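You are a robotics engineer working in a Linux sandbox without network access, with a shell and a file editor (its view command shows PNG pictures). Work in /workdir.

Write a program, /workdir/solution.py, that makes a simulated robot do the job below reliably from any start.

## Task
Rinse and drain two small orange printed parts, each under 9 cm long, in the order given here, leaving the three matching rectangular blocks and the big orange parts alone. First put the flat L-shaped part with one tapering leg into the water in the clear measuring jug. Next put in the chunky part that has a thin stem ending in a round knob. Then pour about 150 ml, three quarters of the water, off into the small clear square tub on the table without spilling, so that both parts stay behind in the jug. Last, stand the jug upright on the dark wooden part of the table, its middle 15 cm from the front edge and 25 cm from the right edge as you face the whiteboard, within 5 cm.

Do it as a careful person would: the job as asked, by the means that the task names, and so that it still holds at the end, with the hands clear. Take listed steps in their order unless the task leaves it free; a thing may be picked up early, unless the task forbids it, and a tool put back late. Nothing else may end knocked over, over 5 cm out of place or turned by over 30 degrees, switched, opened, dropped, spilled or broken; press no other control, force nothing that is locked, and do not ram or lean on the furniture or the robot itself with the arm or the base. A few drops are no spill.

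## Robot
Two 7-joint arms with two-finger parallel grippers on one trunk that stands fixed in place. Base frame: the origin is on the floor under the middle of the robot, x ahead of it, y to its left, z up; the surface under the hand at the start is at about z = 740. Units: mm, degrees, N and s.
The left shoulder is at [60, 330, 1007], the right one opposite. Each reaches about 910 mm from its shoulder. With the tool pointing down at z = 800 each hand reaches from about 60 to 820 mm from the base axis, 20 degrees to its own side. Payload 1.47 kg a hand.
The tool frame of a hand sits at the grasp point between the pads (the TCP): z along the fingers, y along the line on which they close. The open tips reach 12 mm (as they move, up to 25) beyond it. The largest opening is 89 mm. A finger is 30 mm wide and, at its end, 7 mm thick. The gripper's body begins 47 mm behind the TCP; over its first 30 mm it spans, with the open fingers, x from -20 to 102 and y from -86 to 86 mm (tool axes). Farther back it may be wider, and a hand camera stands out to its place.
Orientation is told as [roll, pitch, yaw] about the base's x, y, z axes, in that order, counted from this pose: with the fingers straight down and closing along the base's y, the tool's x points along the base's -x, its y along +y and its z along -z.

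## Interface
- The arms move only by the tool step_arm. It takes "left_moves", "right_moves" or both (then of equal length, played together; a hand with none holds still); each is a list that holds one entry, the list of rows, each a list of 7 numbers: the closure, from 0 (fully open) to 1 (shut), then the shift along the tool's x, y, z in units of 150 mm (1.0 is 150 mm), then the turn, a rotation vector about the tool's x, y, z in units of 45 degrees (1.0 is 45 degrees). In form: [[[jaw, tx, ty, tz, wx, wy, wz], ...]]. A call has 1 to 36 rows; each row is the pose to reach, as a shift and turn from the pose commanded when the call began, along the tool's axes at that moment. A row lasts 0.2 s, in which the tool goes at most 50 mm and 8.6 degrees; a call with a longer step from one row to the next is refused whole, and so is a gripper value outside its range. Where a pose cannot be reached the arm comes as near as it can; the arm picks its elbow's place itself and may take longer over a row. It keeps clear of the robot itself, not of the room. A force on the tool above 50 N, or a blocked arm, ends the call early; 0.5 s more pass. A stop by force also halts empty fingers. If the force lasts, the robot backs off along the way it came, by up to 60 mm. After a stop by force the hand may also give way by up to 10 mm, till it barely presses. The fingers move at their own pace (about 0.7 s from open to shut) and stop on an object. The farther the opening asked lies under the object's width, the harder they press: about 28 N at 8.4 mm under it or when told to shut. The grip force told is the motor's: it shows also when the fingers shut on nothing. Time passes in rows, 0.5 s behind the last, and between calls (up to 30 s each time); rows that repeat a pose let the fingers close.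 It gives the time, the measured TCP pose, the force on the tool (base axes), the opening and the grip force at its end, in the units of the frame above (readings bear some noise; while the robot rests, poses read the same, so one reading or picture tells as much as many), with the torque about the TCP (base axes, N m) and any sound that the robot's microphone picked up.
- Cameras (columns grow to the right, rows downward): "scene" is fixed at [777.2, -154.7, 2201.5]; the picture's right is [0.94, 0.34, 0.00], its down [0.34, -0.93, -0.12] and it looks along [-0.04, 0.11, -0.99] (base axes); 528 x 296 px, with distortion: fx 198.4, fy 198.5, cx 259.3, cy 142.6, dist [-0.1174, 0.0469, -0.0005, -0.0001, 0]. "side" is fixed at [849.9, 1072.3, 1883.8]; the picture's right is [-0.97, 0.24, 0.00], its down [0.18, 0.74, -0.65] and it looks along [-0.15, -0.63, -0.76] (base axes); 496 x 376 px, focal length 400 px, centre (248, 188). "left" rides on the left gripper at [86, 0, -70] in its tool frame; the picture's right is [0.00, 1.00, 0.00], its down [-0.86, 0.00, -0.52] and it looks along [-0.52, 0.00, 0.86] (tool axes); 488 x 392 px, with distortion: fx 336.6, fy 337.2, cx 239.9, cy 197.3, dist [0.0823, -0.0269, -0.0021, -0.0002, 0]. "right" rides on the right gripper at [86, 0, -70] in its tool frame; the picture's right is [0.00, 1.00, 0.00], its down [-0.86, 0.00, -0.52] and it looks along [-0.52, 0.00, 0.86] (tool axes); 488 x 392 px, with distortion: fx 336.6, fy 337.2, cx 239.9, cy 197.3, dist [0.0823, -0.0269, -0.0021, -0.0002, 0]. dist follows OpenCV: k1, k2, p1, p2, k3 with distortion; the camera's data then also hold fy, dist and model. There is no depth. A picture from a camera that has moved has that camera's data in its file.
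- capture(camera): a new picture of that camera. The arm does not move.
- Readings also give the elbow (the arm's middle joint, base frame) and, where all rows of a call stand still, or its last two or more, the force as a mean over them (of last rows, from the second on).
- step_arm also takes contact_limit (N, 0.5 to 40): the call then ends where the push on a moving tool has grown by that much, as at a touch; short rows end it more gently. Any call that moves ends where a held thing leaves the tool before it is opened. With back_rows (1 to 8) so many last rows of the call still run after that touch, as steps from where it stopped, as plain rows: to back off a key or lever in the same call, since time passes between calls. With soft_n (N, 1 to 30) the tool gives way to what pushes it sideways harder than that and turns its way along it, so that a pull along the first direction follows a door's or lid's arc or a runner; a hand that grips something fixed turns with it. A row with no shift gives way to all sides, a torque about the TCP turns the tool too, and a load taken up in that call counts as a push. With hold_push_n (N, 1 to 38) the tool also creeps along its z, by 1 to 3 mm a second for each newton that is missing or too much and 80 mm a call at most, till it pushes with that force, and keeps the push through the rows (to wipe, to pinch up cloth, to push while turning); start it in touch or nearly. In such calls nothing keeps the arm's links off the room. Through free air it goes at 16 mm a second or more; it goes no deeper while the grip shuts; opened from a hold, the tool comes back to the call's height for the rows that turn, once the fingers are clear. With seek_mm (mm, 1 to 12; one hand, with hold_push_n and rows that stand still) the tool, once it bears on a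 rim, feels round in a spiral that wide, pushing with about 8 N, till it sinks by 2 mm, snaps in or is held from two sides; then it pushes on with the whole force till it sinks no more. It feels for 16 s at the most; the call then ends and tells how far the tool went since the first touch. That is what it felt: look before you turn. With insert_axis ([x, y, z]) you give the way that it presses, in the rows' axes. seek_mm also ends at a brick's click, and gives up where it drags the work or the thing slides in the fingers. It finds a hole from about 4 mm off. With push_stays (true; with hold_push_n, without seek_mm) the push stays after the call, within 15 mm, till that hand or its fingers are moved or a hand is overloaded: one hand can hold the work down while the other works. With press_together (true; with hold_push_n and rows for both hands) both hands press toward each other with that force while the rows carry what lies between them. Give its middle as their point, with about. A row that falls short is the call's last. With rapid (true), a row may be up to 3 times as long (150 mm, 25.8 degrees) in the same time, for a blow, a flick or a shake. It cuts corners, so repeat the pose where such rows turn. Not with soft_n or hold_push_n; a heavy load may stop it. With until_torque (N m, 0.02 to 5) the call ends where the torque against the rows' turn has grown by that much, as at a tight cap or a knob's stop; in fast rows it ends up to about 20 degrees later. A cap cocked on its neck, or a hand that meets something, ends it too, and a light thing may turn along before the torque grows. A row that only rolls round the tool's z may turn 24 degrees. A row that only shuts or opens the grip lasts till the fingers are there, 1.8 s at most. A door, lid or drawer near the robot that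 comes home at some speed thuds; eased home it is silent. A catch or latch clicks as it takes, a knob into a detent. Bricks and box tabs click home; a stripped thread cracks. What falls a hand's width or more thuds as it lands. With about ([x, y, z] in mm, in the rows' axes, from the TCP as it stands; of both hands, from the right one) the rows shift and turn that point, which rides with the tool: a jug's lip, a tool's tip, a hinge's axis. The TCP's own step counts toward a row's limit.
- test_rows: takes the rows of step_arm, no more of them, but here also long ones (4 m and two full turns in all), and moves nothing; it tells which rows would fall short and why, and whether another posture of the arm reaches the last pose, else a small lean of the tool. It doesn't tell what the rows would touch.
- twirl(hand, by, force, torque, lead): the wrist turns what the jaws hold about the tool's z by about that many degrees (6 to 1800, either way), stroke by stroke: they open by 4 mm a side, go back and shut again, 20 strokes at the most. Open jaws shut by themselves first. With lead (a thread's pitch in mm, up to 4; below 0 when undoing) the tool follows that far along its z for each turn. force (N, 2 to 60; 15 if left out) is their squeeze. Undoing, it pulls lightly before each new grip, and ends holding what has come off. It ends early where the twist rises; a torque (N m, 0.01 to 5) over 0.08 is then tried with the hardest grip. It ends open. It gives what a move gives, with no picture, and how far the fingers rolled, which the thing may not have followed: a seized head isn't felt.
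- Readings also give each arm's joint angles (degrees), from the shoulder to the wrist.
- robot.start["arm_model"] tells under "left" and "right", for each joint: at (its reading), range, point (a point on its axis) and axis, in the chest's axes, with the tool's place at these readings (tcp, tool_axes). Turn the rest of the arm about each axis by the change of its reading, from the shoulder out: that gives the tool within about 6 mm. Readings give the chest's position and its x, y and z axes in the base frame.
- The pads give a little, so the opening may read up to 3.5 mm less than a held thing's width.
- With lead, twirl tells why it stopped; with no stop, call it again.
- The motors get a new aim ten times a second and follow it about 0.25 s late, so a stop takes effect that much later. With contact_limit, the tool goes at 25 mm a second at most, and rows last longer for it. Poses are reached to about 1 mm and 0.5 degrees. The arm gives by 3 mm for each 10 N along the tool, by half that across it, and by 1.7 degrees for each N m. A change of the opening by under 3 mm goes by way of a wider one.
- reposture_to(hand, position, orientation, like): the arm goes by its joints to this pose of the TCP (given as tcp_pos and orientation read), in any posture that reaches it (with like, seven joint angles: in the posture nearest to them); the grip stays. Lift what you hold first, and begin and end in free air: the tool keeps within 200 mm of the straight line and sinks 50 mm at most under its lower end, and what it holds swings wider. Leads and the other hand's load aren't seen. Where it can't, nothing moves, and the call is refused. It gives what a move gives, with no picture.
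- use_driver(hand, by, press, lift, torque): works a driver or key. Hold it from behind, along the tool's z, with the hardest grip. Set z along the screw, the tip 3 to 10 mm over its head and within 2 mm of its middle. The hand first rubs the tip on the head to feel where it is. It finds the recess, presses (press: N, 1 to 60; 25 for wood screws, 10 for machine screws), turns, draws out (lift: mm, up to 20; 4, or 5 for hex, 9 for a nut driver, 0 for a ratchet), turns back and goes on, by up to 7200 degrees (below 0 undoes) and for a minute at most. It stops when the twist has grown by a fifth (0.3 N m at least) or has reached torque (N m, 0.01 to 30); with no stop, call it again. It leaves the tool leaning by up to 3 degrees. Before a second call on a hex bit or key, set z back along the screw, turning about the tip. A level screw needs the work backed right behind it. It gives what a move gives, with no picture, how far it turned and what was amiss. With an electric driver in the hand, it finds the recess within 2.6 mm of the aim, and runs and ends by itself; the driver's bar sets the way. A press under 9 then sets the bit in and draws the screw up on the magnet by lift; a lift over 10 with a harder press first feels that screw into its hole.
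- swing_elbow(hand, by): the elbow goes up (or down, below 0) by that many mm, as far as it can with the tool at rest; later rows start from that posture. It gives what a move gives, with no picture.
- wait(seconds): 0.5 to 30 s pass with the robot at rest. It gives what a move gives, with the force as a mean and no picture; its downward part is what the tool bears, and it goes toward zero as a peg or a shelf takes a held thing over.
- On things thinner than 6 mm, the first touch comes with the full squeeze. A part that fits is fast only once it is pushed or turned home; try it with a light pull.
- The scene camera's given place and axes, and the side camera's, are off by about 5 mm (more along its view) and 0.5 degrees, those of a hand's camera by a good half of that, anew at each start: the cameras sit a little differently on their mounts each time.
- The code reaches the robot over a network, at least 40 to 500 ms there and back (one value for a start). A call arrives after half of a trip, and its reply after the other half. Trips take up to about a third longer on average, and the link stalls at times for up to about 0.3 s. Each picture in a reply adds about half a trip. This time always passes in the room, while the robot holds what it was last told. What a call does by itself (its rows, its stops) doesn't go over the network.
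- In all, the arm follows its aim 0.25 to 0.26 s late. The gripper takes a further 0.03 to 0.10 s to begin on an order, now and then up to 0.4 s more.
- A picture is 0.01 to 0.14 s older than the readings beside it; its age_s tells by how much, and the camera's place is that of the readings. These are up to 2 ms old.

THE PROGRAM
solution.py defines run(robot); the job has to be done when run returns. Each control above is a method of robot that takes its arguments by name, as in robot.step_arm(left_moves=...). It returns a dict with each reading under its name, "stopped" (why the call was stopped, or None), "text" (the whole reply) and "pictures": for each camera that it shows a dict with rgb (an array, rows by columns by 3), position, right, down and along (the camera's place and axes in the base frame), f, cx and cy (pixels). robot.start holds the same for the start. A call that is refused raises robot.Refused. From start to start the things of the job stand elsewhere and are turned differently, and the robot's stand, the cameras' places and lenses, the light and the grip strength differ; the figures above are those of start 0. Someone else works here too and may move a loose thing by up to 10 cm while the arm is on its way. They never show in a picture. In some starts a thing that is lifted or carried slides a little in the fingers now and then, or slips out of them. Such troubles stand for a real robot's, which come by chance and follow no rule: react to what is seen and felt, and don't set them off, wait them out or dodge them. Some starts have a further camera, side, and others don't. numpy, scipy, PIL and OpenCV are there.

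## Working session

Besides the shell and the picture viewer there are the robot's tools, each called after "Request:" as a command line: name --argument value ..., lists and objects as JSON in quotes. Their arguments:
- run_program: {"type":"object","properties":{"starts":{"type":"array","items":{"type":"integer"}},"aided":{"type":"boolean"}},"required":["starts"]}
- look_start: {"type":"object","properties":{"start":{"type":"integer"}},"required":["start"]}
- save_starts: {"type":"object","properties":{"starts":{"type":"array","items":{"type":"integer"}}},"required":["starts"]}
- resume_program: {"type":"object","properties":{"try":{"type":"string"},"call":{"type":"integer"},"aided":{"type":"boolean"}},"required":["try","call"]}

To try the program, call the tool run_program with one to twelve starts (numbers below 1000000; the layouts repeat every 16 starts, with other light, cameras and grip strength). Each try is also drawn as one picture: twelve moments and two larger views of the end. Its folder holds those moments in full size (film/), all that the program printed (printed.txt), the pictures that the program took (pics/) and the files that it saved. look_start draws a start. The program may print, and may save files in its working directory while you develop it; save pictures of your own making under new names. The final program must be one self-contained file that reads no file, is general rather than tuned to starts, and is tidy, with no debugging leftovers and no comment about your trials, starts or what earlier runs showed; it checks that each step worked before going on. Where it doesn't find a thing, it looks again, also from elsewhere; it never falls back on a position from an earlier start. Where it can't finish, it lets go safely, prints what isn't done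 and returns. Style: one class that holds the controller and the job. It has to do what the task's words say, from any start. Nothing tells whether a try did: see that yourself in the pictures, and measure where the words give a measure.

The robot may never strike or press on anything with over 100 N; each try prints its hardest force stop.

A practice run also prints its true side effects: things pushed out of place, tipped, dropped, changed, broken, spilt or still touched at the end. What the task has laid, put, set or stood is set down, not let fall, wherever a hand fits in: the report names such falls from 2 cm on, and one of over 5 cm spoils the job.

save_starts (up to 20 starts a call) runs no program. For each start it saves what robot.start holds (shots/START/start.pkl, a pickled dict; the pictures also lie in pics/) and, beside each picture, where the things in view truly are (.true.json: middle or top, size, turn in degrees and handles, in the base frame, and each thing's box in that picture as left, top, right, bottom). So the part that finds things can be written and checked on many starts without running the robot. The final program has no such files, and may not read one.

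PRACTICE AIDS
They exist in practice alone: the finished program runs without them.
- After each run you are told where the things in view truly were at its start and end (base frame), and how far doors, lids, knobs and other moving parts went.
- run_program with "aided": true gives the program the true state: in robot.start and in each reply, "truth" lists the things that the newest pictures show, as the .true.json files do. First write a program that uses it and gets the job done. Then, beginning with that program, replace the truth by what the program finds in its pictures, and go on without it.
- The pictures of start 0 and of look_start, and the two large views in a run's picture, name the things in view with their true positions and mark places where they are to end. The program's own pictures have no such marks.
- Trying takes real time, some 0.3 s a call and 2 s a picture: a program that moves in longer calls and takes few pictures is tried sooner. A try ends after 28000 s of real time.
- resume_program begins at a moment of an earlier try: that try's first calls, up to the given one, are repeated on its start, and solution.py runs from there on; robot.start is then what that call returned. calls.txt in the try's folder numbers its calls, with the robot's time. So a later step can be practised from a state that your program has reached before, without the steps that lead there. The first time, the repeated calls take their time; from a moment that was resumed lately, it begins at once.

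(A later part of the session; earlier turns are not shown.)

Request:
run_program --starts '[35,0,3,24,33,38,39,40]' --aided true

```text
start 35: the program ran to its end; ended at 408 s after 119 calls; force stops 0; side effects: none; picture: runs/024_start35/film.png
truly, at the start (base frame, mm): printed gripper finger middle [761.0, 242.0, 747.0], turned 118.0 degrees; measuring jug middle [532.0, -125.0, 812.0], turned -90.0 degrees; printed pivot arm middle [745.0, -25.0, 753.0], turned -159.0 degrees; empty parts tub middle [487.0, 163.0, 782.0], turned -13.0 degrees; work table top [813.0, 90.0, 740.0], turned -90.0 degrees
truly, at the end (base frame, mm): printed gripper finger middle [474.0, -254.0, 759.0], turned 59.0 degrees; measuring jug middle [482.0, -274.0, 812.0], turned -29.0 degrees; printed pivot arm middle [452.0, -273.0, 764.0], turned -120.0 degrees; empty parts tub middle [487.0, 163.0, 782.0], turned -13.0 degrees; work table top [813.0, 90.0, 740.0], turned -90.0 degrees
truly, parts that move: block three brass insert slides from 0 (shut) to 4 (open) mm: 0 at the start, 0 to 0 on the way, 0 at the end; block two brass insert slides from 0 (shut) to 4 (open) mm: 0 at the start, 0 to 0 on the way, 0 at the end; block one brass insert slides from 0 (shut) to 4 (open) mm: 0 at the start, 0 to 0 on the way, 0 at the end; motor six rotor turns from 0 (shut) to 360 (open) degrees: 0 at the start, 0 to 0 on the way, 0 at the end
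367/1111 poured True 144 ml
The job is done.

start 0: the program ran to its end; ended at 405 s after 115 calls; force stops 0; side effects: none; picture: runs/024_start0/film.png
truly, at the start (base frame, mm): printed gripper finger middle [684.0, 448.0, 747.0], turned -92.0 degrees; measuring jug middle [482.0, -25.0, 812.0], turned -90.0 degrees; printed pivot arm middle [679.0, 2.0, 753.0], turned -21.0 degrees; empty parts tub middle [457.0, 135.0, 782.0], turned -2.0 degrees; work table top [763.0, 190.0, 740.0], turned -90.0 degrees
truly, at the end (base frame, mm): printed gripper finger middle [457.0, -127.0, 795.0], turned -41.0 degrees; measuring jug middle [433.0, -174.0, 812.0], turned -130.0 degrees; printed pivot arm middle [455.0, -152.0, 777.0], turned -47.0 degrees; empty parts tub middle [457.0, 135.0, 782.0], turned -2.0 degrees; work table top [763.0, 190.0, 740.0], turned -90.0 degrees; harness wire middle [582.0, -571.0, 772.0]; cycloid disc middle [562.0, 480.0, 744.0], turned -90.0 degrees; harness wire middle [568.0, -576.0, 756.0]; harness wire middle [593.0, -595.0, 772.0]; new ring bearing middle [562.0, 390.0, 743.0], turned -90.0 degrees
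truly, parts that move: block two brass insert slides from 0 (shut) to 4 (open) mm: 0 at the start, 0 to 0 on the way, 0 at the end; block three brass insert slides from 0 (shut) to 4 (open) mm: 0 at the start, 0 to 0 on the way, 0 at the end; block one brass insert slides from 0 (shut) to 4 (open) mm: 0 at the start, 0 to 0 on the way, 0 at the end; motor six rotor turns from 0 (shut) to 360 (open) degrees: 0 at the start, 0 to 0 on the way, 0 at the end
360/1322 poured True 151 ml
The job is done.

start 3: the program ran to its end; ended at 500 s after 139 calls; force stops 0; side effects: none; picture: runs/024_start3/film.png
truly, at the start (base frame, mm): printed gripper finger middle [761.0, 242.0, 747.0], turned 118.0 degrees; measuring jug middle [532.0, -125.0, 812.0], turned -90.0 degrees; printed pivot arm middle [745.0, -25.0, 753.0], turned -159.0 degrees; empty parts tub middle [487.0, 163.0, 782.0], turned -13.0 degrees; work table top [813.0, 90.0, 740.0], turned -90.0 degrees
truly, at the end (base frame, mm): printed gripper finger middle [465.0, -240.0, 759.0], turned 31.0 degrees; measuring jug middle [474.0, -269.0, 812.0], turned -50.0 degrees; printed pivot arm middle [444.0, -254.0, 778.0], turned -139.0 degrees; empty parts tub middle [487.0, 163.0, 782.0], turned -13.0 degrees; work table top [813.0, 90.0, 740.0], turned -90.0 degrees
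truly, parts that move: block two brass insert slides from 0 (shut) to 4 (open) mm: 0 at the start, 0 to 0 on the way, 0 at the end; block one brass insert slides from 0 (shut) to 4 (open) mm: 0 at the start, 0 to 0 on the way, 0 at the end; block three brass insert slides from 0 (shut) to 4 (open) mm: 0 at the start, 0 to 0 on the way, 0 at the end; motor six rotor turns from 0 (shut) to 360 (open) degrees: 0 at the start, 0 to 0 on the way, 0 at the end
149/230 release [ 673.   16. 1002.] 0.0 [0.3, 0.1, 0.0]
160/284 find the chunky part with the knob (740 -28 167) z 750 like 0.94
459/1431 poured True 154 ml
The job is done.

start 24: the program ran to its end; ended at 481 s after 139 calls; force stops 0; side effects: none; picture: runs/024_start24/film.png
truly, at the start (base frame, mm): printed gripper finger middle [608.0, 322.0, 747.0], turned 4.0 degrees; measuring jug middle [420.0, -119.0, 812.0], turned 128.0 degrees; printed pivot arm middle [849.0, -128.0, 753.0], turned -90.0 degrees; empty parts tub middle [396.0, 66.0, 782.0], turned -51.0 degrees; work table top [713.0, 90.0, 740.0], turned -90.0 degrees; block two brass insert middle [500.0, 135.0, 757.0], slid to 0.0 (shut 0.0, open 4.0); block three brass insert middle [500.0, 70.0, 757.0], slid to 0.0 (shut 0.0, open 4.0); block one brass insert middle [500.0, 200.0, 757.0], slid to 0.0 (shut 0.0, open 4.0); printed mount block middle [500.0, 135.0, 748.0], turned -95.0 degrees; printed mount block middle [500.0, 70.0, 748.0], turned -87.0 degrees; printed mount block middle [500.0, 200.0, 748.0], turned -86.0 degrees; signal wire middle [544.0, -116.0, 741.0]; signal wire middle [546.0, -114.0, 741.0]
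truly, at the end (base frame, mm): printed gripper finger middle [362.0, -302.0, 771.0], turned -147.0 degrees; measuring jug middle [379.0, -262.0, 812.0], turned 68.0 degrees; printed pivot arm middle [371.0, -271.0, 775.0], turned -80.0 degrees; empty parts tub middle [396.0, 66.0, 782.0], turned -51.0 degrees; work table top [713.0, 90.0, 740.0], turned -90.0 degrees; cycloid disc middle [512.0, 380.0, 744.0], turned -90.0 degrees; harness wire middle [532.0, -671.0, 772.0]
truly, parts that move: block two brass insert slides from 0 (shut) to 4 (open) mm: 0 at the start, 0 to 0 on the way, 0 at the end; block three brass insert slides from 0 (shut) to 4 (open) mm: 0 at the start, 0 to 0 on the way, 0 at the end; block one brass insert slides from 0 (shut) to 4 (open) mm: 0 at the start, 0 to 0 on the way, 0 at the end; motor six rotor turns from 0 (shut) to 360 (open) degrees: 0 at the start, 0 to 0 on the way, 0 at the end; iron heat key slides from 0 (shut) to 2 (open) mm: -0 at the start, -0 to -0 on the way, -0 at the end; press carriage slides from 0 (shut) to 32 (open) mm: -0 at the start, -0 to -0 on the way, -0 at the end
133/211 release [ 766. -140. 1010.] 0.1 [0.1, -0.1, -0.2]
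144/251 find the chunky part with the knob (812 -139 -110) z 750 like 0.93
439/1541 poured True 165 ml
445/1569 grip False (-86 134 39) slide 47 support 0.79 tilt 42.9 true 42
456/1613 grip False (-83 133 38) slide 43 support 0.77 tilt 1.1 true 1
The job is done.

start 33: the program ran to its end; ended at 723 s after 225 calls; force stops 0; side effects: none; picture: runs/024_start33/film.png
truly, at the start (base frame, mm): printed gripper finger middle [669.0, 512.0, 747.0], turned -177.0 degrees; measuring jug middle [432.0, -25.0, 812.0], turned -90.0 degrees; printed pivot arm middle [762.0, -38.0, 753.0], turned 78.0 degrees; empty parts tub middle [383.0, 285.0, 782.0], turned -147.0 degrees; work table top [713.0, 190.0, 740.0], turned -90.0 degrees; signal wire middle [544.0, -16.0, 741.0]; signal wire middle [546.0, -14.0, 741.0]; bus adapter board middle [611.0, -120.0, 746.0], turned 164.0 degrees; bus adapter board middle [612.0, -170.0, 746.0], turned -29.0 degrees
truly, at the end (base frame, mm): printed gripper finger middle [402.0, -123.0, 803.0], turned 150.0 degrees; measuring jug middle [384.0, -175.0, 812.0], turned -110.0 degrees; printed pivot arm middle [396.0, -143.0, 777.0], turned -18.0 degrees; empty parts tub middle [383.0, 285.0, 782.0], turned -147.0 degrees; work table top [713.0, 190.0, 740.0], turned -90.0 degrees; harness wire middle [532.0, -571.0, 772.0]; cycloid disc middle [512.0, 480.0, 744.0], turned -90.0 degrees; heat shrink pack middle [667.0, -640.0, 872.0], turned -90.0 degrees; harness wire middle [543.0, -595.0, 772.0]; harness wire middle [518.0, -576.0, 756.0]; harness wire middle [540.0, -607.0, 767.0]; harness wire middle [542.0, -559.0, 755.0]; new ring bearing middle [512.0, 390.0, 743.0], turned -90.0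 degrees; harness wire middle [531.0, -649.0, 773.0]; block one brass insert middle [500.0, 300.0, 757.0], slid to 0.0 (shut 0.0, open 4.0)
truly, parts that move: block three brass insert slides from 0 (shut) to 4 (open) mm: 0 at the start, 0 to 0 on the way, 0 at the end; block two brass insert slides from 0 (shut) to 4 (open) mm: 0 at the start, 0 to 0 on the way, 0 at the end; block one brass insert slides from 0 (shut) to 4 (open) mm: 0 at the start, 0 to 0 on the way, 0 at the end; trip button slides from 0 (shut) to 3 (open) mm: -0 at the start, -0 to -0 on the way, -0 at the end; motor six rotor turns from 0 (shut) to 360 (open) degrees: 0 at the start, 0 to 0 on the way, 0 at the end; iron heat key slides from 0 (shut) to 2 (open) mm: -0 at the start, -0 to -0 on the way, -0 at the end; press carriage slides from 0 (shut) to 32 (open) mm: -0 at the start, -0 to -0 on the way, -0 at the end
66/98 release [ 576.  322. 1012.] 0.0 [-0.1, -2.0, 0.1]
78/132 find the flat L-shaped part (618 486 -180) z 748 like 0.93
196/306 release [ 705.  -71. 1010.] 0.0 [0.3, 0.2, 0.0]
208/340 find the chunky part with the knob (681 -142 -69) z 750 like 0.93
336/575 grip: nothing held
336/575 lowered False [436.  -7. 853.]
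342/586 take False 88.7
390/701 grip: nothing held
390/701 lowered False [441. -10. 860.]
396/712 take False 89.0
451/895 grip False (-74 149 11) slide 32 support 0.84 tilt 37.2 true 37
451/895 poured False 0 ml
458/947 grip False (-73 151 10) slide 32 support 0.73 tilt 34.3 true 35
473/1052 lowered False [442. -43. 768.]
478/1110 grip False (-77 145 30) slide 77 support 0.80 tilt 55.1 true 55
490/1198 SHORT left [ 359. -237.  910.] [ 363. -226.  924.] [ 68.  66.   2.  22. -18. 109. -46.]
492/1213 SHORT left [ 359. -237.  855.] [ 361. -226.  920.] [ 68.  65.   0.  23. -17. 109. -46.]
492/1213 lowered False [ 384. -169.  768.]
495/1238 grip False (-76 147 29) slide 77 support 0.69 tilt 33.4 true 34
507/1310 SHORT left [ 359. -234.  912.] [ 366. -221.  932.] [ 67.  64.   2.  23. -19. 110. -46.]
508/1317 SHORT left [ 359. -234.  857.] [ 363. -221.  927.] [ 69.  64.  -3.  24. -16. 109. -47.]
508/1317 lowered False [ 387. -161.  774.]
511/1339 SHORT left [ 355. -243.  982.] [ 362. -220.  929.] [ 69.  65.  -3.  22. -15. 110. -47.]
677/1924 poured True 147 ml
693/1977 grip False (-72 132 15) slide 25 support 0.80 tilt 3.8 true 5
Not done as asked: the jug slipped out of the hand and may have splashed.

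start 38: the program ran to its end; ended at 538 s after 161 calls; force stops 0; side effects: none; picture: runs/024_start38/film.png
truly, at the start (base frame, mm): printed gripper finger middle [674.0, 323.0, 747.0], turned -8.0 degrees; measuring jug middle [432.0, -225.0, 812.0], turned -90.0 degrees; printed pivot arm middle [832.0, -274.0, 753.0], turned 11.0 degrees; empty parts tub middle [393.0, 84.0, 782.0], turned -141.0 degrees; work table top [712.0, -10.0, 740.0], turned -90.0 degrees; block one brass insert middle [500.0, 100.0, 757.0], slid to 0.0 (shut 0.0, open 4.0); block two brass insert middle [500.0, 35.0, 757.0], slid to 0.0 (shut 0.0, open 4.0); printed mount block middle [500.0, 100.0, 748.0], turned -86.0 degrees; printed mount block middle [500.0, 35.0, 748.0], turned -95.0 degrees; block three brass insert middle [500.0, -30.0, 757.0], slid to 0.0 (shut 0.0, open 4.0); printed mount block middle [500.0, -30.0, 748.0], turned -87.0 degrees; new ring bearing middle [512.0, 190.0, 743.0], turned -90.0 degrees; cycloid disc middle [512.0, 280.0, 744.0], turned -90.0 degrees; signal wire middle [544.0, -216.0, 741.0]
truly, at the end (base frame, mm): printed gripper finger middle [384.0, -416.0, 794.0], turned 160.0 degrees; measuring jug middle [391.0, -364.0, 812.0], turned 69.0 degrees; printed pivot arm middle [373.0, -390.0, 777.0], turned 168.0 degrees; empty parts tub middle [393.0, 84.0, 782.0], turned -141.0 degrees; work table top [712.0, -10.0, 740.0], turned -90.0 degrees; rubber stud cap middle [624.0, 526.0, 765.0], turned -176.0 degrees
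truly, parts that move: block one brass insert slides from 0 (shut) to 4 (open) mm: 0 at the start, 0 to 0 on the way, 0 at the end; block two brass insert slides from 0 (shut) to 4 (open) mm: 0 at the start, 0 to 0 on the way, 0 at the end; block three brass insert slides from 0 (shut) to 4 (open) mm: 0 at the start, 0 to 0 on the way, 0 at the end; trip button slides from 0 (shut) to 3 (open) mm: -0 at the start, -0 to -0 on the way, -0 at the end; reset lever turns from 0 (shut) to 35 (open) degrees: 0.3 at the start, 0.3 to 0.3 on the way, 0.3 at the end; press carriage slides from 0 (shut) to 32 (open) mm: -0 at the start, -0 to -0 on the way, -0 at the end; iron power key slides from 0 (shut) to 2 (open) mm: -0 at the start, -0 to -0 on the way, -0 at the end; iron heat key slides from 0 (shut) to 2 (open) mm: -0 at the start, -0 to -0 on the way, -0 at the end
147/222 pinched False 88.3
152/247 find the chunky part with the knob (766 -254 5) z 750 like 0.93
295/588 grip False (-77 153 15) slide 47 support 0.79 tilt 40.8 true 40
295/588 poured False 0 ml
304/649 grip False (-77 157 13) slide 48 support 0.74 tilt 33.8 true 34
318/753 grip False (-78 156 20) slide 63 support 0.83 tilt 6.4 true 6
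496/1680 poured True 154 ml
The job is done.

start 39: the program ran to its end; ended at 448 s after 128 calls; force stops 0; side effects: none; picture: runs/024_start39/film.png
truly, at the start (base frame, mm): printed gripper finger middle [744.0, 389.0, 747.0], turned 132.0 degrees; measuring jug middle [482.0, -25.0, 812.0], turned -90.0 degrees; printed pivot arm middle [695.0, 46.0, 753.0], turned -23.0 degrees; empty parts tub middle [453.0, 117.0, 782.0], turned -75.0 degrees; work table top [763.0, 190.0, 740.0], turned -90.0 degrees; signal wire middle [594.0, -16.0, 741.0]; signal wire middle [596.0, -14.0, 741.0]; block three brass insert middle [550.0, 170.0, 757.0], slid to 0.0 (shut 0.0, open 4.0)
truly, at the end (base frame, mm): printed gripper finger middle [455.0, -132.0, 800.0], turned 102.0 degrees; measuring jug middle [424.0, -172.0, 812.0], turned -129.0 degrees; printed pivot arm middle [447.0, -150.0, 777.0], turned -27.0 degrees; empty parts tub middle [453.0, 117.0, 782.0], turned -75.0 degrees; work table top [763.0, 190.0, 740.0], turned -90.0 degrees; harness wire middle [582.0, -571.0, 772.0]; cycloid disc middle [562.0, 480.0, 744.0], turned -90.0 degrees; harness wire middle [568.0, -576.0, 756.0]; harness wire middle [593.0, -595.0, 772.0]; new ring bearing middle [562.0, 390.0, 743.0], turned -90.0 degrees
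truly, parts that move: block three brass insert slides from 0 (shut) to 4 (open) mm: 0 at the start, 0 to 0 on the way, 0 at the end; block two brass insert slides from 0 (shut) to 4 (open) mm: 0 at the start, 0 to 0 on the way, 0 at the end; block one brass insert slides from 0 (shut) to 4 (open) mm: 0 at the start, 0 to 0 on the way, 0 at the end; motor six rotor turns from 0 (shut) to 360 (open) degrees: 0 at the start, 0 to 0 on the way, 0 at the end
134/205 release [646.   7. 952.] 0.0 [-0.1, -0.7, 3.0]
146/256 find the chunky part with the knob (682 52 -48) z 750 like 0.92
405/1311 poured True 154 ml
The job is done.

start 40: the program ran to its end; ended at 419 s after 123 calls; force stops 0; side effects: none; picture: runs/024_start40/film.png
truly, at the start (base frame, mm): printed gripper finger middle [608.0, 322.0, 747.0], turned 4.0 degrees; measuring jug middle [420.0, -119.0, 812.0], turned 128.0 degrees; printed pivot arm middle [849.0, -128.0, 753.0], turned -90.0 degrees; empty parts tub middle [396.0, 66.0, 782.0], turned -51.0 degrees; work table top [713.0, 90.0, 740.0], turned -90.0 degrees; block two brass insert middle [500.0, 135.0, 757.0], slid to 0.0 (shut 0.0, open 4.0); block three brass insert middle [500.0, 70.0, 757.0], slid to 0.0 (shut 0.0, open 4.0); block one brass insert middle [500.0, 200.0, 757.0], slid to 0.0 (shut 0.0, open 4.0); printed mount block middle [500.0, 135.0, 748.0], turned -95.0 degrees; printed mount block middle [500.0, 70.0, 748.0], turned -87.0 degrees; printed mount block middle [500.0, 200.0, 748.0], turned -86.0 degrees; signal wire middle [544.0, -116.0, 741.0]; signal wire middle [546.0, -114.0, 741.0]; new ring bearing middle [512.0, 290.0, 743.0], turned -90.0 degrees
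truly, at the end (base frame, mm): printed gripper finger middle [393.0, -304.0, 767.0], turned -97.0 degrees; measuring jug middle [386.0, -267.0, 812.0], turned 88.0 degrees; printed pivot arm middle [370.0, -296.0, 777.0], turned 163.0 degrees; empty parts tub middle [396.0, 66.0, 782.0], turned -51.0 degrees; work table top [713.0, 90.0, 740.0], turned -90.0 degrees; cycloid disc middle [512.0, 380.0, 744.0], turned -90.0 degrees; harness wire middle [532.0, -671.0, 772.0]
truly, parts that move: block two brass insert slides from 0 (shut) to 4 (open) mm: 0 at the start, 0 to 0 on the way, 0 at the end; block three brass insert slides from 0 (shut) to 4 (open) mm: 0 at the start, 0 to 0 on the way, 0 at the end; block one brass insert slides from 0 (shut) to 4 (open) mm: 0 at the start, 0 to 0 on the way, 0 at the end; motor six rotor turns from 0 (shut) to 360 (open) degrees: 0 at the start, 0 to 0 on the way, 0 at the end; iron heat key slides from 0 (shut) to 2 (open) mm: -0 at the start, -0 to -0 on the way, -0 at the end; press carriage slides from 0 (shut) to 32 (open) mm: -0 at the start, -0 to -0 on the way, -0 at the end
372/1391 poured True 149 ml
The job is done.
```

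```bash
cd /workdir && ls && wc -l src/*.py && cat src/g_jug.py src/h_job.py
```

```text
__pycache__
base.py
base2.py
build.sh
cam.py
core.py
data.py
ex1.py
ex10.py
ex11.py
ex11a.py
ex11b.py
ex12.py
ex13.py
ex2.py
ex3.py
ex4.py
ex5.py
ex6.py
ex7.py
ex8.py
ex9.py
h1.py
kin.py
lg.sh
lib.py
m_a.txt
m_all.txt
m_b.txt
m_rand.txt
mock.py
mont.py
old_pourplan.py
p1.py
p2.py
p3.py
p4.py
p5.py
p6.py
p7.py
p8.py
pics
q1.py
q2.py
r1.py
r2.py
r3.py
r4.py
r5.py
r6.py
r7.py
r8.py
r9.py
runs
s1.py
s2.py
s3.py
s4.py
shots
show.py
solution.py
src
src_v1
src_v2
start0
t1.py
t2.py
t3.py
t4.py
t5.py
t6.py
t7.py
t8.py
t9.py
v
  174 src/a_head.py
   22 src/b_cam.py
   97 src/b_models.py
  221 src/b_see.py
  149 src/c_motion.py
   92 src/d_moves.py
   83 src/e_look.py
  123 src/f_parts.py
  201 src/g_jug.py
   39 src/h_job.py
    4 src/y_run.py
   73 src/z_dev.py
 1278 total

    # ------------------------------------------------------------------ planning the jug's ways

    def plan_carry(self, hand, grip, joints, start, ending):
        """Ways to carry the jug from start, with each turn about the vertical, the easiest first.

        ending gives a cost and the last poses for the spout's azimuth.
        A way is its cost, its path and the last posture.
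        """
        swings, costs, paths = np.arange(-260, 261, 20), [], []
        for swing in swings:
            cost, last = ending(heading(start[:3, 1]) - 90 + swing)
            costs.append(cost + abs(swing) / 900)
            paths.append(carrying_path(start, last[0], swing) + last[1:])
        ends, strain = self.track(hand, np.tile(joints, (len(swings), 1)), np.array(paths) @ grip)
        return sorted(zip(costs + strain + 2 * (strain > 1), paths, ends), key=lambda way: way[0])

    def plan_standing(self, hand, grip, joints, start, place, handle_near=False):
        """The cost and the path of the easiest way to stand the jug at a place, its handle off the tub."""
        def ending(azimuth):
            end = standing(*place, azimuth) @ shift(-JUG_MIDDLE)
            crowded = apart(end @ shift([-85, 0, 0]), self.tub) < 85 or apart(end, self.tub) < 115
            return 10 * crowded + handle_near * abs(wrap(azimuth)) / 90, [lifted(end), end]

        return self.plan_carry(hand, grip, joints, start, ending)[0][:2]

    def plan_pour(self, hand, grip, joints, start, goal):
        """The cost and the path of the easiest way to the tub that allows pouring and going on to the goal.

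        It is better if the jug stays over the dark wood, where it shows well.
        """
        def ending(azimuth):
            poses = [pouring_pose(self.tub, azimuth, tilt) for tilt in (*tilts, *tilts[-2::-1])]
            return max(0, abs(wrap(azimuth)) - 110) / 250, poses

        tilts = np.linspace(CARRY_TILT, LIKELY_TILT, 5)
        ways = self.plan_carry(hand, grip, joints, start, ending)[:3]
        return cheapest((cost if cost > 2 else max(cost, self.plan_standing(hand, grip, end, path[-1], goal)[0]),
                         path[:2 - 2 * len(tilts)]) for cost, path, end in ways)

    def plan_hold(self, plan_on):
        """The easiest way to take the jug from which plan_on leads on. Gives the hand, grip and posture, or None."""
        holds, start = [], lifted(self.jug)
        for hand, (cost, lean, place) in itertools.product(HANDS, HANDLE_GRIPS):
            grip = tool_pose(place, 180, -lean)
            before = self.jug @ grip @ shift([0, 0, -70])
            path = np.array([[self.raised(hand, before), before, self.jug @ grip, start @ grip]])
            joints, strains = (a[0] for a in self.postures(hand, [before]))
            joints = joints[np.argsort(strains)][:np.sum(strains < 1)]
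            for n, posture in enumerate(joints):
                if all(np.abs(posture - earlier).max() > 25 for earlier in joints[:n]):
                    end, strain = self.track(hand, posture[None], path)
                    worst = max(strain[0], plan_on(hand, grip, end[0], start)[0]) if strain[0] < 1 else 10
                    if worst < 2:
                        holds.append((cost + worst, hand, grip, posture))
        return cheapest(holds)[1:] if holds else None

    # ------------------------------------------------------------------ holding the jug

    def take_jug(self, hand, grip, joints):
        """Grips the jug's handle and lifts it. Tells whether the hand bears it."""
        grasp, self.grip = self.jug @ grip, grip
        if not (self.go(hand, grasp @ shift([0, 0, -70]), joints) and self.jug_is_still_there(hand)):
            return False
        self.set_opening(hand, HANDLE_OPENING)
        if self.feel(hand, [grasp]) is None and abs(self.set_opening(hand, 0) - HANDLE_WIDTH) < 3.5:
            seen = find_grip(self.look(hand), self.pose(hand), grip)[1]
            self.first_grip = grip, (seen if slide(grip, seen) < MOST_SLIDE else grip)
            self.move(hand, [shift(15 * UP) @ grasp], speed=20.0)
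            if self.weigh(hand, 1.5) > 1.2 and self.carry(hand, [lifted(self.jug)], speed=80.0):
                return True
            self.lower_jug(hand, self.jug)
        self.leave_jug(hand)
        return False

    def held_jug(self, hand):
        return self.pose(hand) @ np.linalg.inv(self.grip)

    def grip_is_firm(self, hand):
        """Looks how the jug hangs in the hand and notes it. Tells whether it still sits about as it was taken."""
        if not self.holds_something(hand):
            return False
        taken, seen_then = self.first_grip
        support, seen = find_grip(self.look(hand), self.pose(hand), taken)
        firm = slide(seen_then, seen) < MOST_SLIDE
        if support < 0.3:
            return self.heed("grip", firm)
        self.grip = taken @ np.linalg.inv(seen_then) @ seen
        return firm

    def carry(self, hand, path, speed=120.0):
        """Takes the held jug through poses. Tells whether it got there."""
        if not self.holds_something(hand) or self.move(hand, np.array(path) @ self.grip, speed, spin=28.0):
            return False
        return self.holds_something(hand)

    def lower_jug(self, hand, pose):
        """Lowers the held jug to a standing pose until it touches. Tells whether it has come down on the table."""
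        self.grip_is_firm(hand)
        if self.holds_something(hand) and self.held_jug(hand)[2, 3] > TABLE_Z + 45:
            if self.feel(hand, [shift(25 * UP) @ pose @ self.grip]) is None:
                self.grip_is_firm(hand)
        if not self.holds_something(hand):
            self.jug_has_fallen = True
            return False
        self.feel(hand, [shift(15 * UP) @ pose @ self.grip, shift(-30 * UP) @ pose @ self.grip], speed=12.0)
        return self.held_jug(hand)[2, 3] < TABLE_Z + 20

    def leave_jug(self, hand):
        self.set_opening(hand, HANDLE_OPENING)
        self.move(hand, [self.pose(hand) @ shift([0, 0, -60])], speed=60.0)
        self.set_opening(hand, FULL_OPENING)

    def stand_jug(self, hand, places, handle_near=False):
        """Sets the held jug down at the first of the places where that works, or else where it is, and lets go."""
        for place in places:
            cost, path = self.plan_standing(hand, self.grip, self.joints(hand), self.held_jug(hand), place, handle_near)
            if cost < 10 and self.carry(hand, path[1:-1]):
                if self.lower_jug(hand, path[-1]):
                    break
                self.carry(hand, [path[-2]])
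        else:
            self.lower_jug(hand, beneath(self.held_jug(hand)))
        self.jug = beneath(self.held_jug(hand))
        self.leave_jug(hand)

    def move_jug(self, place, handle_near=False):
        """Takes the jug from where it was measured to a place."""
        hold = self.plan_hold(lambda *held: self.plan_standing(*held, place, handle_near))
        if hold is None:
            raise RuntimeError("no hand can take the jug by its handle")
        if self.take_jug(*hold):
            self.stand_jug(hold[0], [place, apply(self.jug, JUG_MIDDLE)[:2]], handle_near)

    # ------------------------------------------------------------------ pouring

    def tip(self, hand, azimuth, tilt, rate):
        """Tips the jug about its lip. Tells whether it got to that tilt."""
        now = np.degrees(np.arccos(min(1.0, self.held_jug(hand)[2, 2])))
        tilts = np.linspace(now, tilt, int(abs(tilt - now) / 3) + 2)
        path = [pouring_pose(self.tub, azimuth, at) @ self.grip for at in tilts]
        return self.holds_something(hand) and self.feel(hand, path, spin=rate) is None

    def bring_to_tub(self, hand, goal):
        """Carries the held jug to the tub, tips it short of pouring and weighs it. Gives the spout's azimuth or None."""
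        for _ in range(4):
            if not self.grip_is_firm(hand):
                return None
            cost, path = self.plan_pour(hand, self.grip, self.joints(hand), self.held_jug(hand), goal)
            if cost > 10 or not self.carry(hand, path[1:]) or not self.grip_is_firm(hand):
                return None
            azimuth = heading(path[-1][:3, 0])
            if self.tub_is_still_there():
                if self.tip(hand, azimuth, DRY_TILT, 10.0):
                    self.drained_weight = self.drained_weight or self.weigh(hand, 20.0) - POUR_ML * NEWTON_PER_ML
                    if self.tub_is_still_there():
                        return azimuth
                self.tip(hand, azimuth, CARRY_TILT, 12.0)
            self.carry(hand, path[-2::-1])
            sightings = ranked(self.sight_tub())
            if not sightings:
                return None
            if apart(sightings[0][1], self.tub) > 10:
                self.tub, self.alarms["tub"] = sightings[0][1], 0
        return None

    def pour(self, hand, goal):
        """Pours into the tub in steps, weighing the jug after each. Tells whether no more is to be poured."""
        azimuth = self.bring_to_tub(hand, goal)
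        if azimuth is None:
            return False
        tilt = FIRST_TILT
        while self.to_pour > 7 and tilt <= MOST_TILT and self.grip_is_firm(hand) and self.tip(hand, azimuth, tilt, 2.5):
            self.weigh(hand, 2.0)
            weight = self.weigh(hand, 12.0)
            if self.holds_something(hand):
                self.to_pour = (weight - self.drained_weight) / NEWTON_PER_ML
            tilt += np.clip(self.to_pour / 9, 1, 4)
        self.tip(hand, azimuth, CARRY_TILT, 12.0)
        return self.to_pour < POUR_TOLERANCE or tilt > MOST_TILT

    def drain(self, goal):
        """Pours the water off into the tub and sets the jug down at the goal."""
        self.jug_in_the_way = False
        for _ in range(6):
            self.tub = self.locate(TUB, self.tub)[0]
            self.measure_jug()
            hold = self.plan_hold(lambda *held: self.plan_pour(*held, goal))
            if hold is None:
                side = 1 if self.jug[1, 3] > self.tub[1, 3] else -1
                self.move_jug((goal[0] + 10, self.tub[1, 3] + 190 * side), handle_near=True)
                continue
            hand = hold[0]
            self.watch_tub(hand)
            if self.take_jug(*hold):
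                origin = apply(self.jug, JUG_MIDDLE)[:2]
                poured = self.pour(hand, goal)
                self.stand_jug(hand, [goal, origin] if poured else [origin, goal])
                if poured:
                    return
        raise RuntimeError("the water could not be poured off")

    # ------------------------------------------------------------------ the job

    def settle_jug(self, goal):
        """Sees that the jug stands at the goal, and takes it there if not. Gives the orange area in it."""
        for _ in range(4):
            area = self.measure_jug()
            if np.linalg.norm(apply(self.jug, JUG_MIDDLE)[:2] - goal) < 18:
                return area
            self.move_jug(goal)
        raise RuntimeError("the jug does not stand at its place")

    def faults(self, covered):
        """What is amiss at the end, when orange things cover an area in the jug."""
        self.tub, picture = self.locate(TUB, self.tub)
        checks = ((abs(self.to_pour) > POUR_TOLERANCE, f"about {POUR_ML - self.to_pour:.0f} ml were poured off"),
                  (covered < 900 or orange_in(picture, self.tub, 28) > 400, "the parts have not both stayed in the jug"),
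                  (self.jug_has_fallen, "the jug slipped out of the hand and may have splashed"))
        return [fault for amiss, fault in checks if amiss]

    def do_job(self):
        steps = [f"put {part['name']} into the jug" for part in PARTS]
        steps += ["pour the water off", "stand the jug at its place", "check the result"]
        try:
            covered = self.measure_jug()
            self.tub = self.locate(TUB, None)[0]
            for part in PARTS:
                covered = self.rinse(part, covered)
                steps.pop(0)
            goal = self.find_goal()
            self.drain(goal)
            steps.pop(0)
            covered = self.settle_jug(goal)
            steps.pop(0)
            faults = self.faults(covered)
            print(f"Not done as asked: {'; '.join(faults)}." if faults else "The job is done.")
        except RuntimeError as trouble:
            print(f"Stopped: {trouble}. Not done: {'; '.join(steps)}.")
        self.park(self.working)
```

```bash
cd /workdir && cat lg.sh && ls runs | tail -12 && ./lg.sh 024_start33 | cut -c1-220 | head -250
```

```text
#!/bin/bash
# lg.sh run [pattern to drop]
grep -v "look \|reposture\|there True\|pinched True\|weigh 1.5\|weigh 2.0\|take True${2:+\|$2}" /workdir/runs/$1/log.txt | sed 's/array//g; s/  */ /g; s/printed //; s/; the commanded[^[]*//; s/the flat L-shaped part/L/; s/the chunky part with the knob/T/; s/stopped in row//' | cut -c1-150
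022_start33
022_start34
023_start33
023_start34
024_start0
024_start24
024_start3
024_start33
024_start35
024_start38
024_start39
024_start40
13/31 locate the jug (434 -10 91) area 0
25/47 locate the tub (381 287 34) area 0
30/61 find L (668 512 -178) z 748 like 0.92
30/70 pinch plan ('left', '0.37', ([678., 504., 768.]), 'az -28 lean 0 w 24')
66/98 STOP left [ 576. 322. 1012.] [-0.1, -2.0, 0.1] w 24.1 0.0  8 (left hand): the held thing left the tool['heard: thud']
66/98 release [ 576. 322. 1012.] 0.0 [-0.1, -2.0, 0.1]
73/106 locate the jug (435 -10 90) area 0
78/132 find L (618 486 -180) z 748 like 0.93
78/139 pinch plan ('left', '0.37', ([627., 478., 768.]), 'az -30 lean 0 w 24')
128/193 release [432. -14. 862.] 23.9 [-0.3, 0.1, 0.3]
132/197 TRUTH gripper finger [444.0, -7.0, 841.0] 90.0 -> [445.0, -10.0, 768.0] 88.0 2
140/215 locate the jug (434 -10 90) area 2058
151/242 find T (777 -34 78) z 750 like 0.92
151/260 pinch plan ('right', '0.57', ([769., -38., 771.]), 'az -12 lean 40 w 46')
196/306 STOP right [ 705. -71. 1010.] [0.3, 0.2, 0.0] w 46.2 0.0  8 (right hand): the held thing left the tool['heard: thud']
196/306 release [ 705. -71. 1010.] 0.0 [0.3, 0.2, 0.0]
202/320 locate the jug (436 -11 90) area 2003
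208/340 find T (681 -142 -69) z 750 like 0.93
208/343 pinch plan ('right', '0.16', ([ 675., -138., 767.]), 'az 24 lean 0 w 46')
259/418 release [432. -16. 860.] 45.9 [0.2, 0.0, -1.3]
264/424 TRUTH gripper finger [445.0, -10.0, 768.0] 87.0 -> [435.0, 3.0, 766.0] 80.0 27
264/424 TRUTH pivot arm [439.0, -5.0, 847.0] -32.0 -> [441.0, -16.0, 779.0] -18.0 27
272/444 locate the jug (432 -7 90) area 3856
281/459 goal [ 384. -172.]
286/466 locate the tub (383 288 34) area 0
292/476 locate the jug (432 -7 90) area 3905
292/483 hold ('left', ([-69., 0., 124.]), ([ 45., 24., 6., 91., -8., 72., -36.])) 7s
304/501 watchers {'right': ([ 3., -10., 0.]), 'scene': ([20., -6., 0.]), 'side': ([1., 0., 0.])}
336/575 STOP left [435. -9. 995.] [0.5, 0.4, 0.1] w 21.2 0.1  12 (left hand): the held thing left the tool[]
336/575 grip: nothing held
336/575 lowered False [436. -7. 853.]
336/578 leave ([437.0, -26.0, 812.0], 0)
342/586 take False 88.7
345/592 locate the tub (385 284 34) area 0
350/601 locate the jug (439 -12 90) area 3641
350/609 hold ('left', ([-69., 0., 124.]), ([ 45., 25., 6., 88., -8., 73., -36.])) 8s
350/623 watchers {'right': ([ 1., -6., 0.]), 'scene': ([18., -2., 0.]), 'side': ([-1., 4., 0.])}
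390/701 STOP left [ 440. -9. 1002.] [0.1, 0.8, 1.7] w 21.3 0.0  13 (left hand): the held thing left the tool[]
390/701 grip: nothing held
390/701 lowered False [441. -10. 860.]
390/703 leave ([437.0, -55.0, 812.0], 0)
396/712 take False 89.0
399/719 locate the tub (385 284 34) area 0
404/728 locate the jug (439 -42 89) area 3654
404/735 hold ('left', ([-69., 0., 124.]), ([ 47., 30., 6., 81., -8., 76., -36.])) 7s
404/751 watchers {'right': ([ 1., -5., 0.]), 'scene': ([17., -2., 0.]), 'side': ([-1., 5., 0.])}
443/845 grip True (-70 138 9) slide 16 support 0.81 tilt 35.4 true 35
451/895 grip False (-74 149 11) slide 32 support 0.84 tilt 37.2 true 37
451/895 poured False 0 ml
458/947 grip False (-73 151 10) slide 32 support 0.73 tilt 34.3 true 35
471/1038 STOP left [ 416. -112. 918.] [0.2, -0.3, -2.6] w 21.7 22.2  20 (left hand): the force on the tool changed by as much as was asked[]
473/1052 STOP left [ 416. -111. 918.] [-1.0, 0.8, -1.7] w 22.2 22.2  4 (left hand): the force on the tool changed by as much as was asked[]
473/1052 lowered False [442. -43. 768.]
478/1110 grip False (-77 145 30) slide 77 support 0.80 tilt 55.1 true 55
490/1198 SHORT left [ 359. -237. 910.] [ 363. -226. 924.] [ 68. 66. 2. 22. -18. 109. -46.]
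492/1213 SHORT left [ 359. -237. 855.] [ 361. -226. 920.] [ 68. 65. 0. 23. -17. 109. -46.]
492/1213 lowered False [ 384. -169. 768.]
495/1238 grip False (-76 147 29) slide 77 support 0.69 tilt 33.4 true 34
507/1310 SHORT left [ 359. -234. 912.] [ 366. -221. 932.] [ 67. 64. 2. 23. -19. 110. -46.]
508/1317 SHORT left [ 359. -234. 857.] [ 363. -221. 927.] [ 69. 64. -3. 24. -16. 109. -47.]
508/1317 lowered False [ 387. -161. 774.]
508/1321 leave ([386.0, -164.0, 851.0], 5)
510/1332 TRUTH gripper finger [381.0, -143.0, 809.0] 84.0 -> [379.0, -158.0, 770.0] 42.0 9
510/1332 TRUTH measuring jug [386.0, -164.0, 851.0] -111.0 -> [376.0, -182.0, 812.0] -110.0 0
510/1332 TRUTH pivot arm [403.0, -157.0, 814.0] -23.0 -> [389.0, -181.0, 776.0] -63.0 21
511/1339 SHORT left [ 355. -243. 982.] [ 362. -220. 929.] [ 69. 65. -3. 22. -15. 110. -47.]
517/1353 locate the tub (385 284 34) area 0
521/1362 locate the jug (382 -170 70) area 3801
521/1367 hold ('left', ([-69., 0., 124.]), ([ 61., 44., 8., 58., -11., 84., -42.])) 5s
521/1381 watchers {'right': ([ 1., -7., 0.]), 'scene': ([18., -2., 0.]), 'side': ([-1., 5., 0.])}
562/1460 grip True (-69 124 11) slide 7 support 0.82 tilt 37.2 true 37
572/1506 grip True (-70 125 11) slide 9 support 0.82 tilt 35.7 true 35
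580/1539 tip az 70 -> 50.0 True [ 16. -24. -12. 144. 34. 74. -118.]
601/1575 weigh 20.0 3.96 tool [346. 176. 975.] 21.3 [0.01, -0.03, -0.02]
601/1583 grip True (-69 123 11) slide 6 support 0.84 tilt 49.6 true 49
614/1635 tip az 70 -> 68.0 True [ 14. -12. -24. 138. 43. 88. -134.]
630/1717 weigh 12.0 3.16 tool [357. 207. 978.] 21.3 [0.1, -0.01, -0.01]
630/1721 grip True (-69 125 10) slide 6 support 0.86 tilt 67.5 true 68
635/1749 tip az 70 -> 72.0 True [ 13. -8. -27. 136. 45. 93. -138.]
650/1816 weigh 12.0 2.62 tool [361. 218. 982.] 21.3 [0.08, -0.02, 0.04]
650/1821 grip True (-68 123 11) slide 6 support 0.86 tilt 72.7 true 72
656/1840 tip az 70 -> 73.5 True [ 13. -8. -27. 136. 45. 94. -138.]
671/1899 weigh 12.0 2.52 tool [361. 218. 983.] 21.3 [0.14, 0.0, 0.01]
677/1924 tip az 70 -> 35.0 True [ 17. -30. -1. 140. 25. 74. -102.]
677/1924 poured True 147 ml
682/1944 grip True (-72 128 11) slide 14 support 0.82 tilt 35.4 true 36
693/1977 grip False (-72 132 15) slide 25 support 0.80 tilt 3.8 true 5
702/1991 STOP left [ 362. -233. 869.] [-0.3, -0.1, -2.4] w 21.7 21.7  15 (left hand): the force on the tool changed by as much as was asked[]
702/1991 lowered True [ 388. -165. 738.]
702/1992 leave ([384.0, -174.0, 813.0], 0)
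713/2005 locate the jug (391 -162 70) area 2178
719/2011 locate the tub (385 284 34) area 0
```

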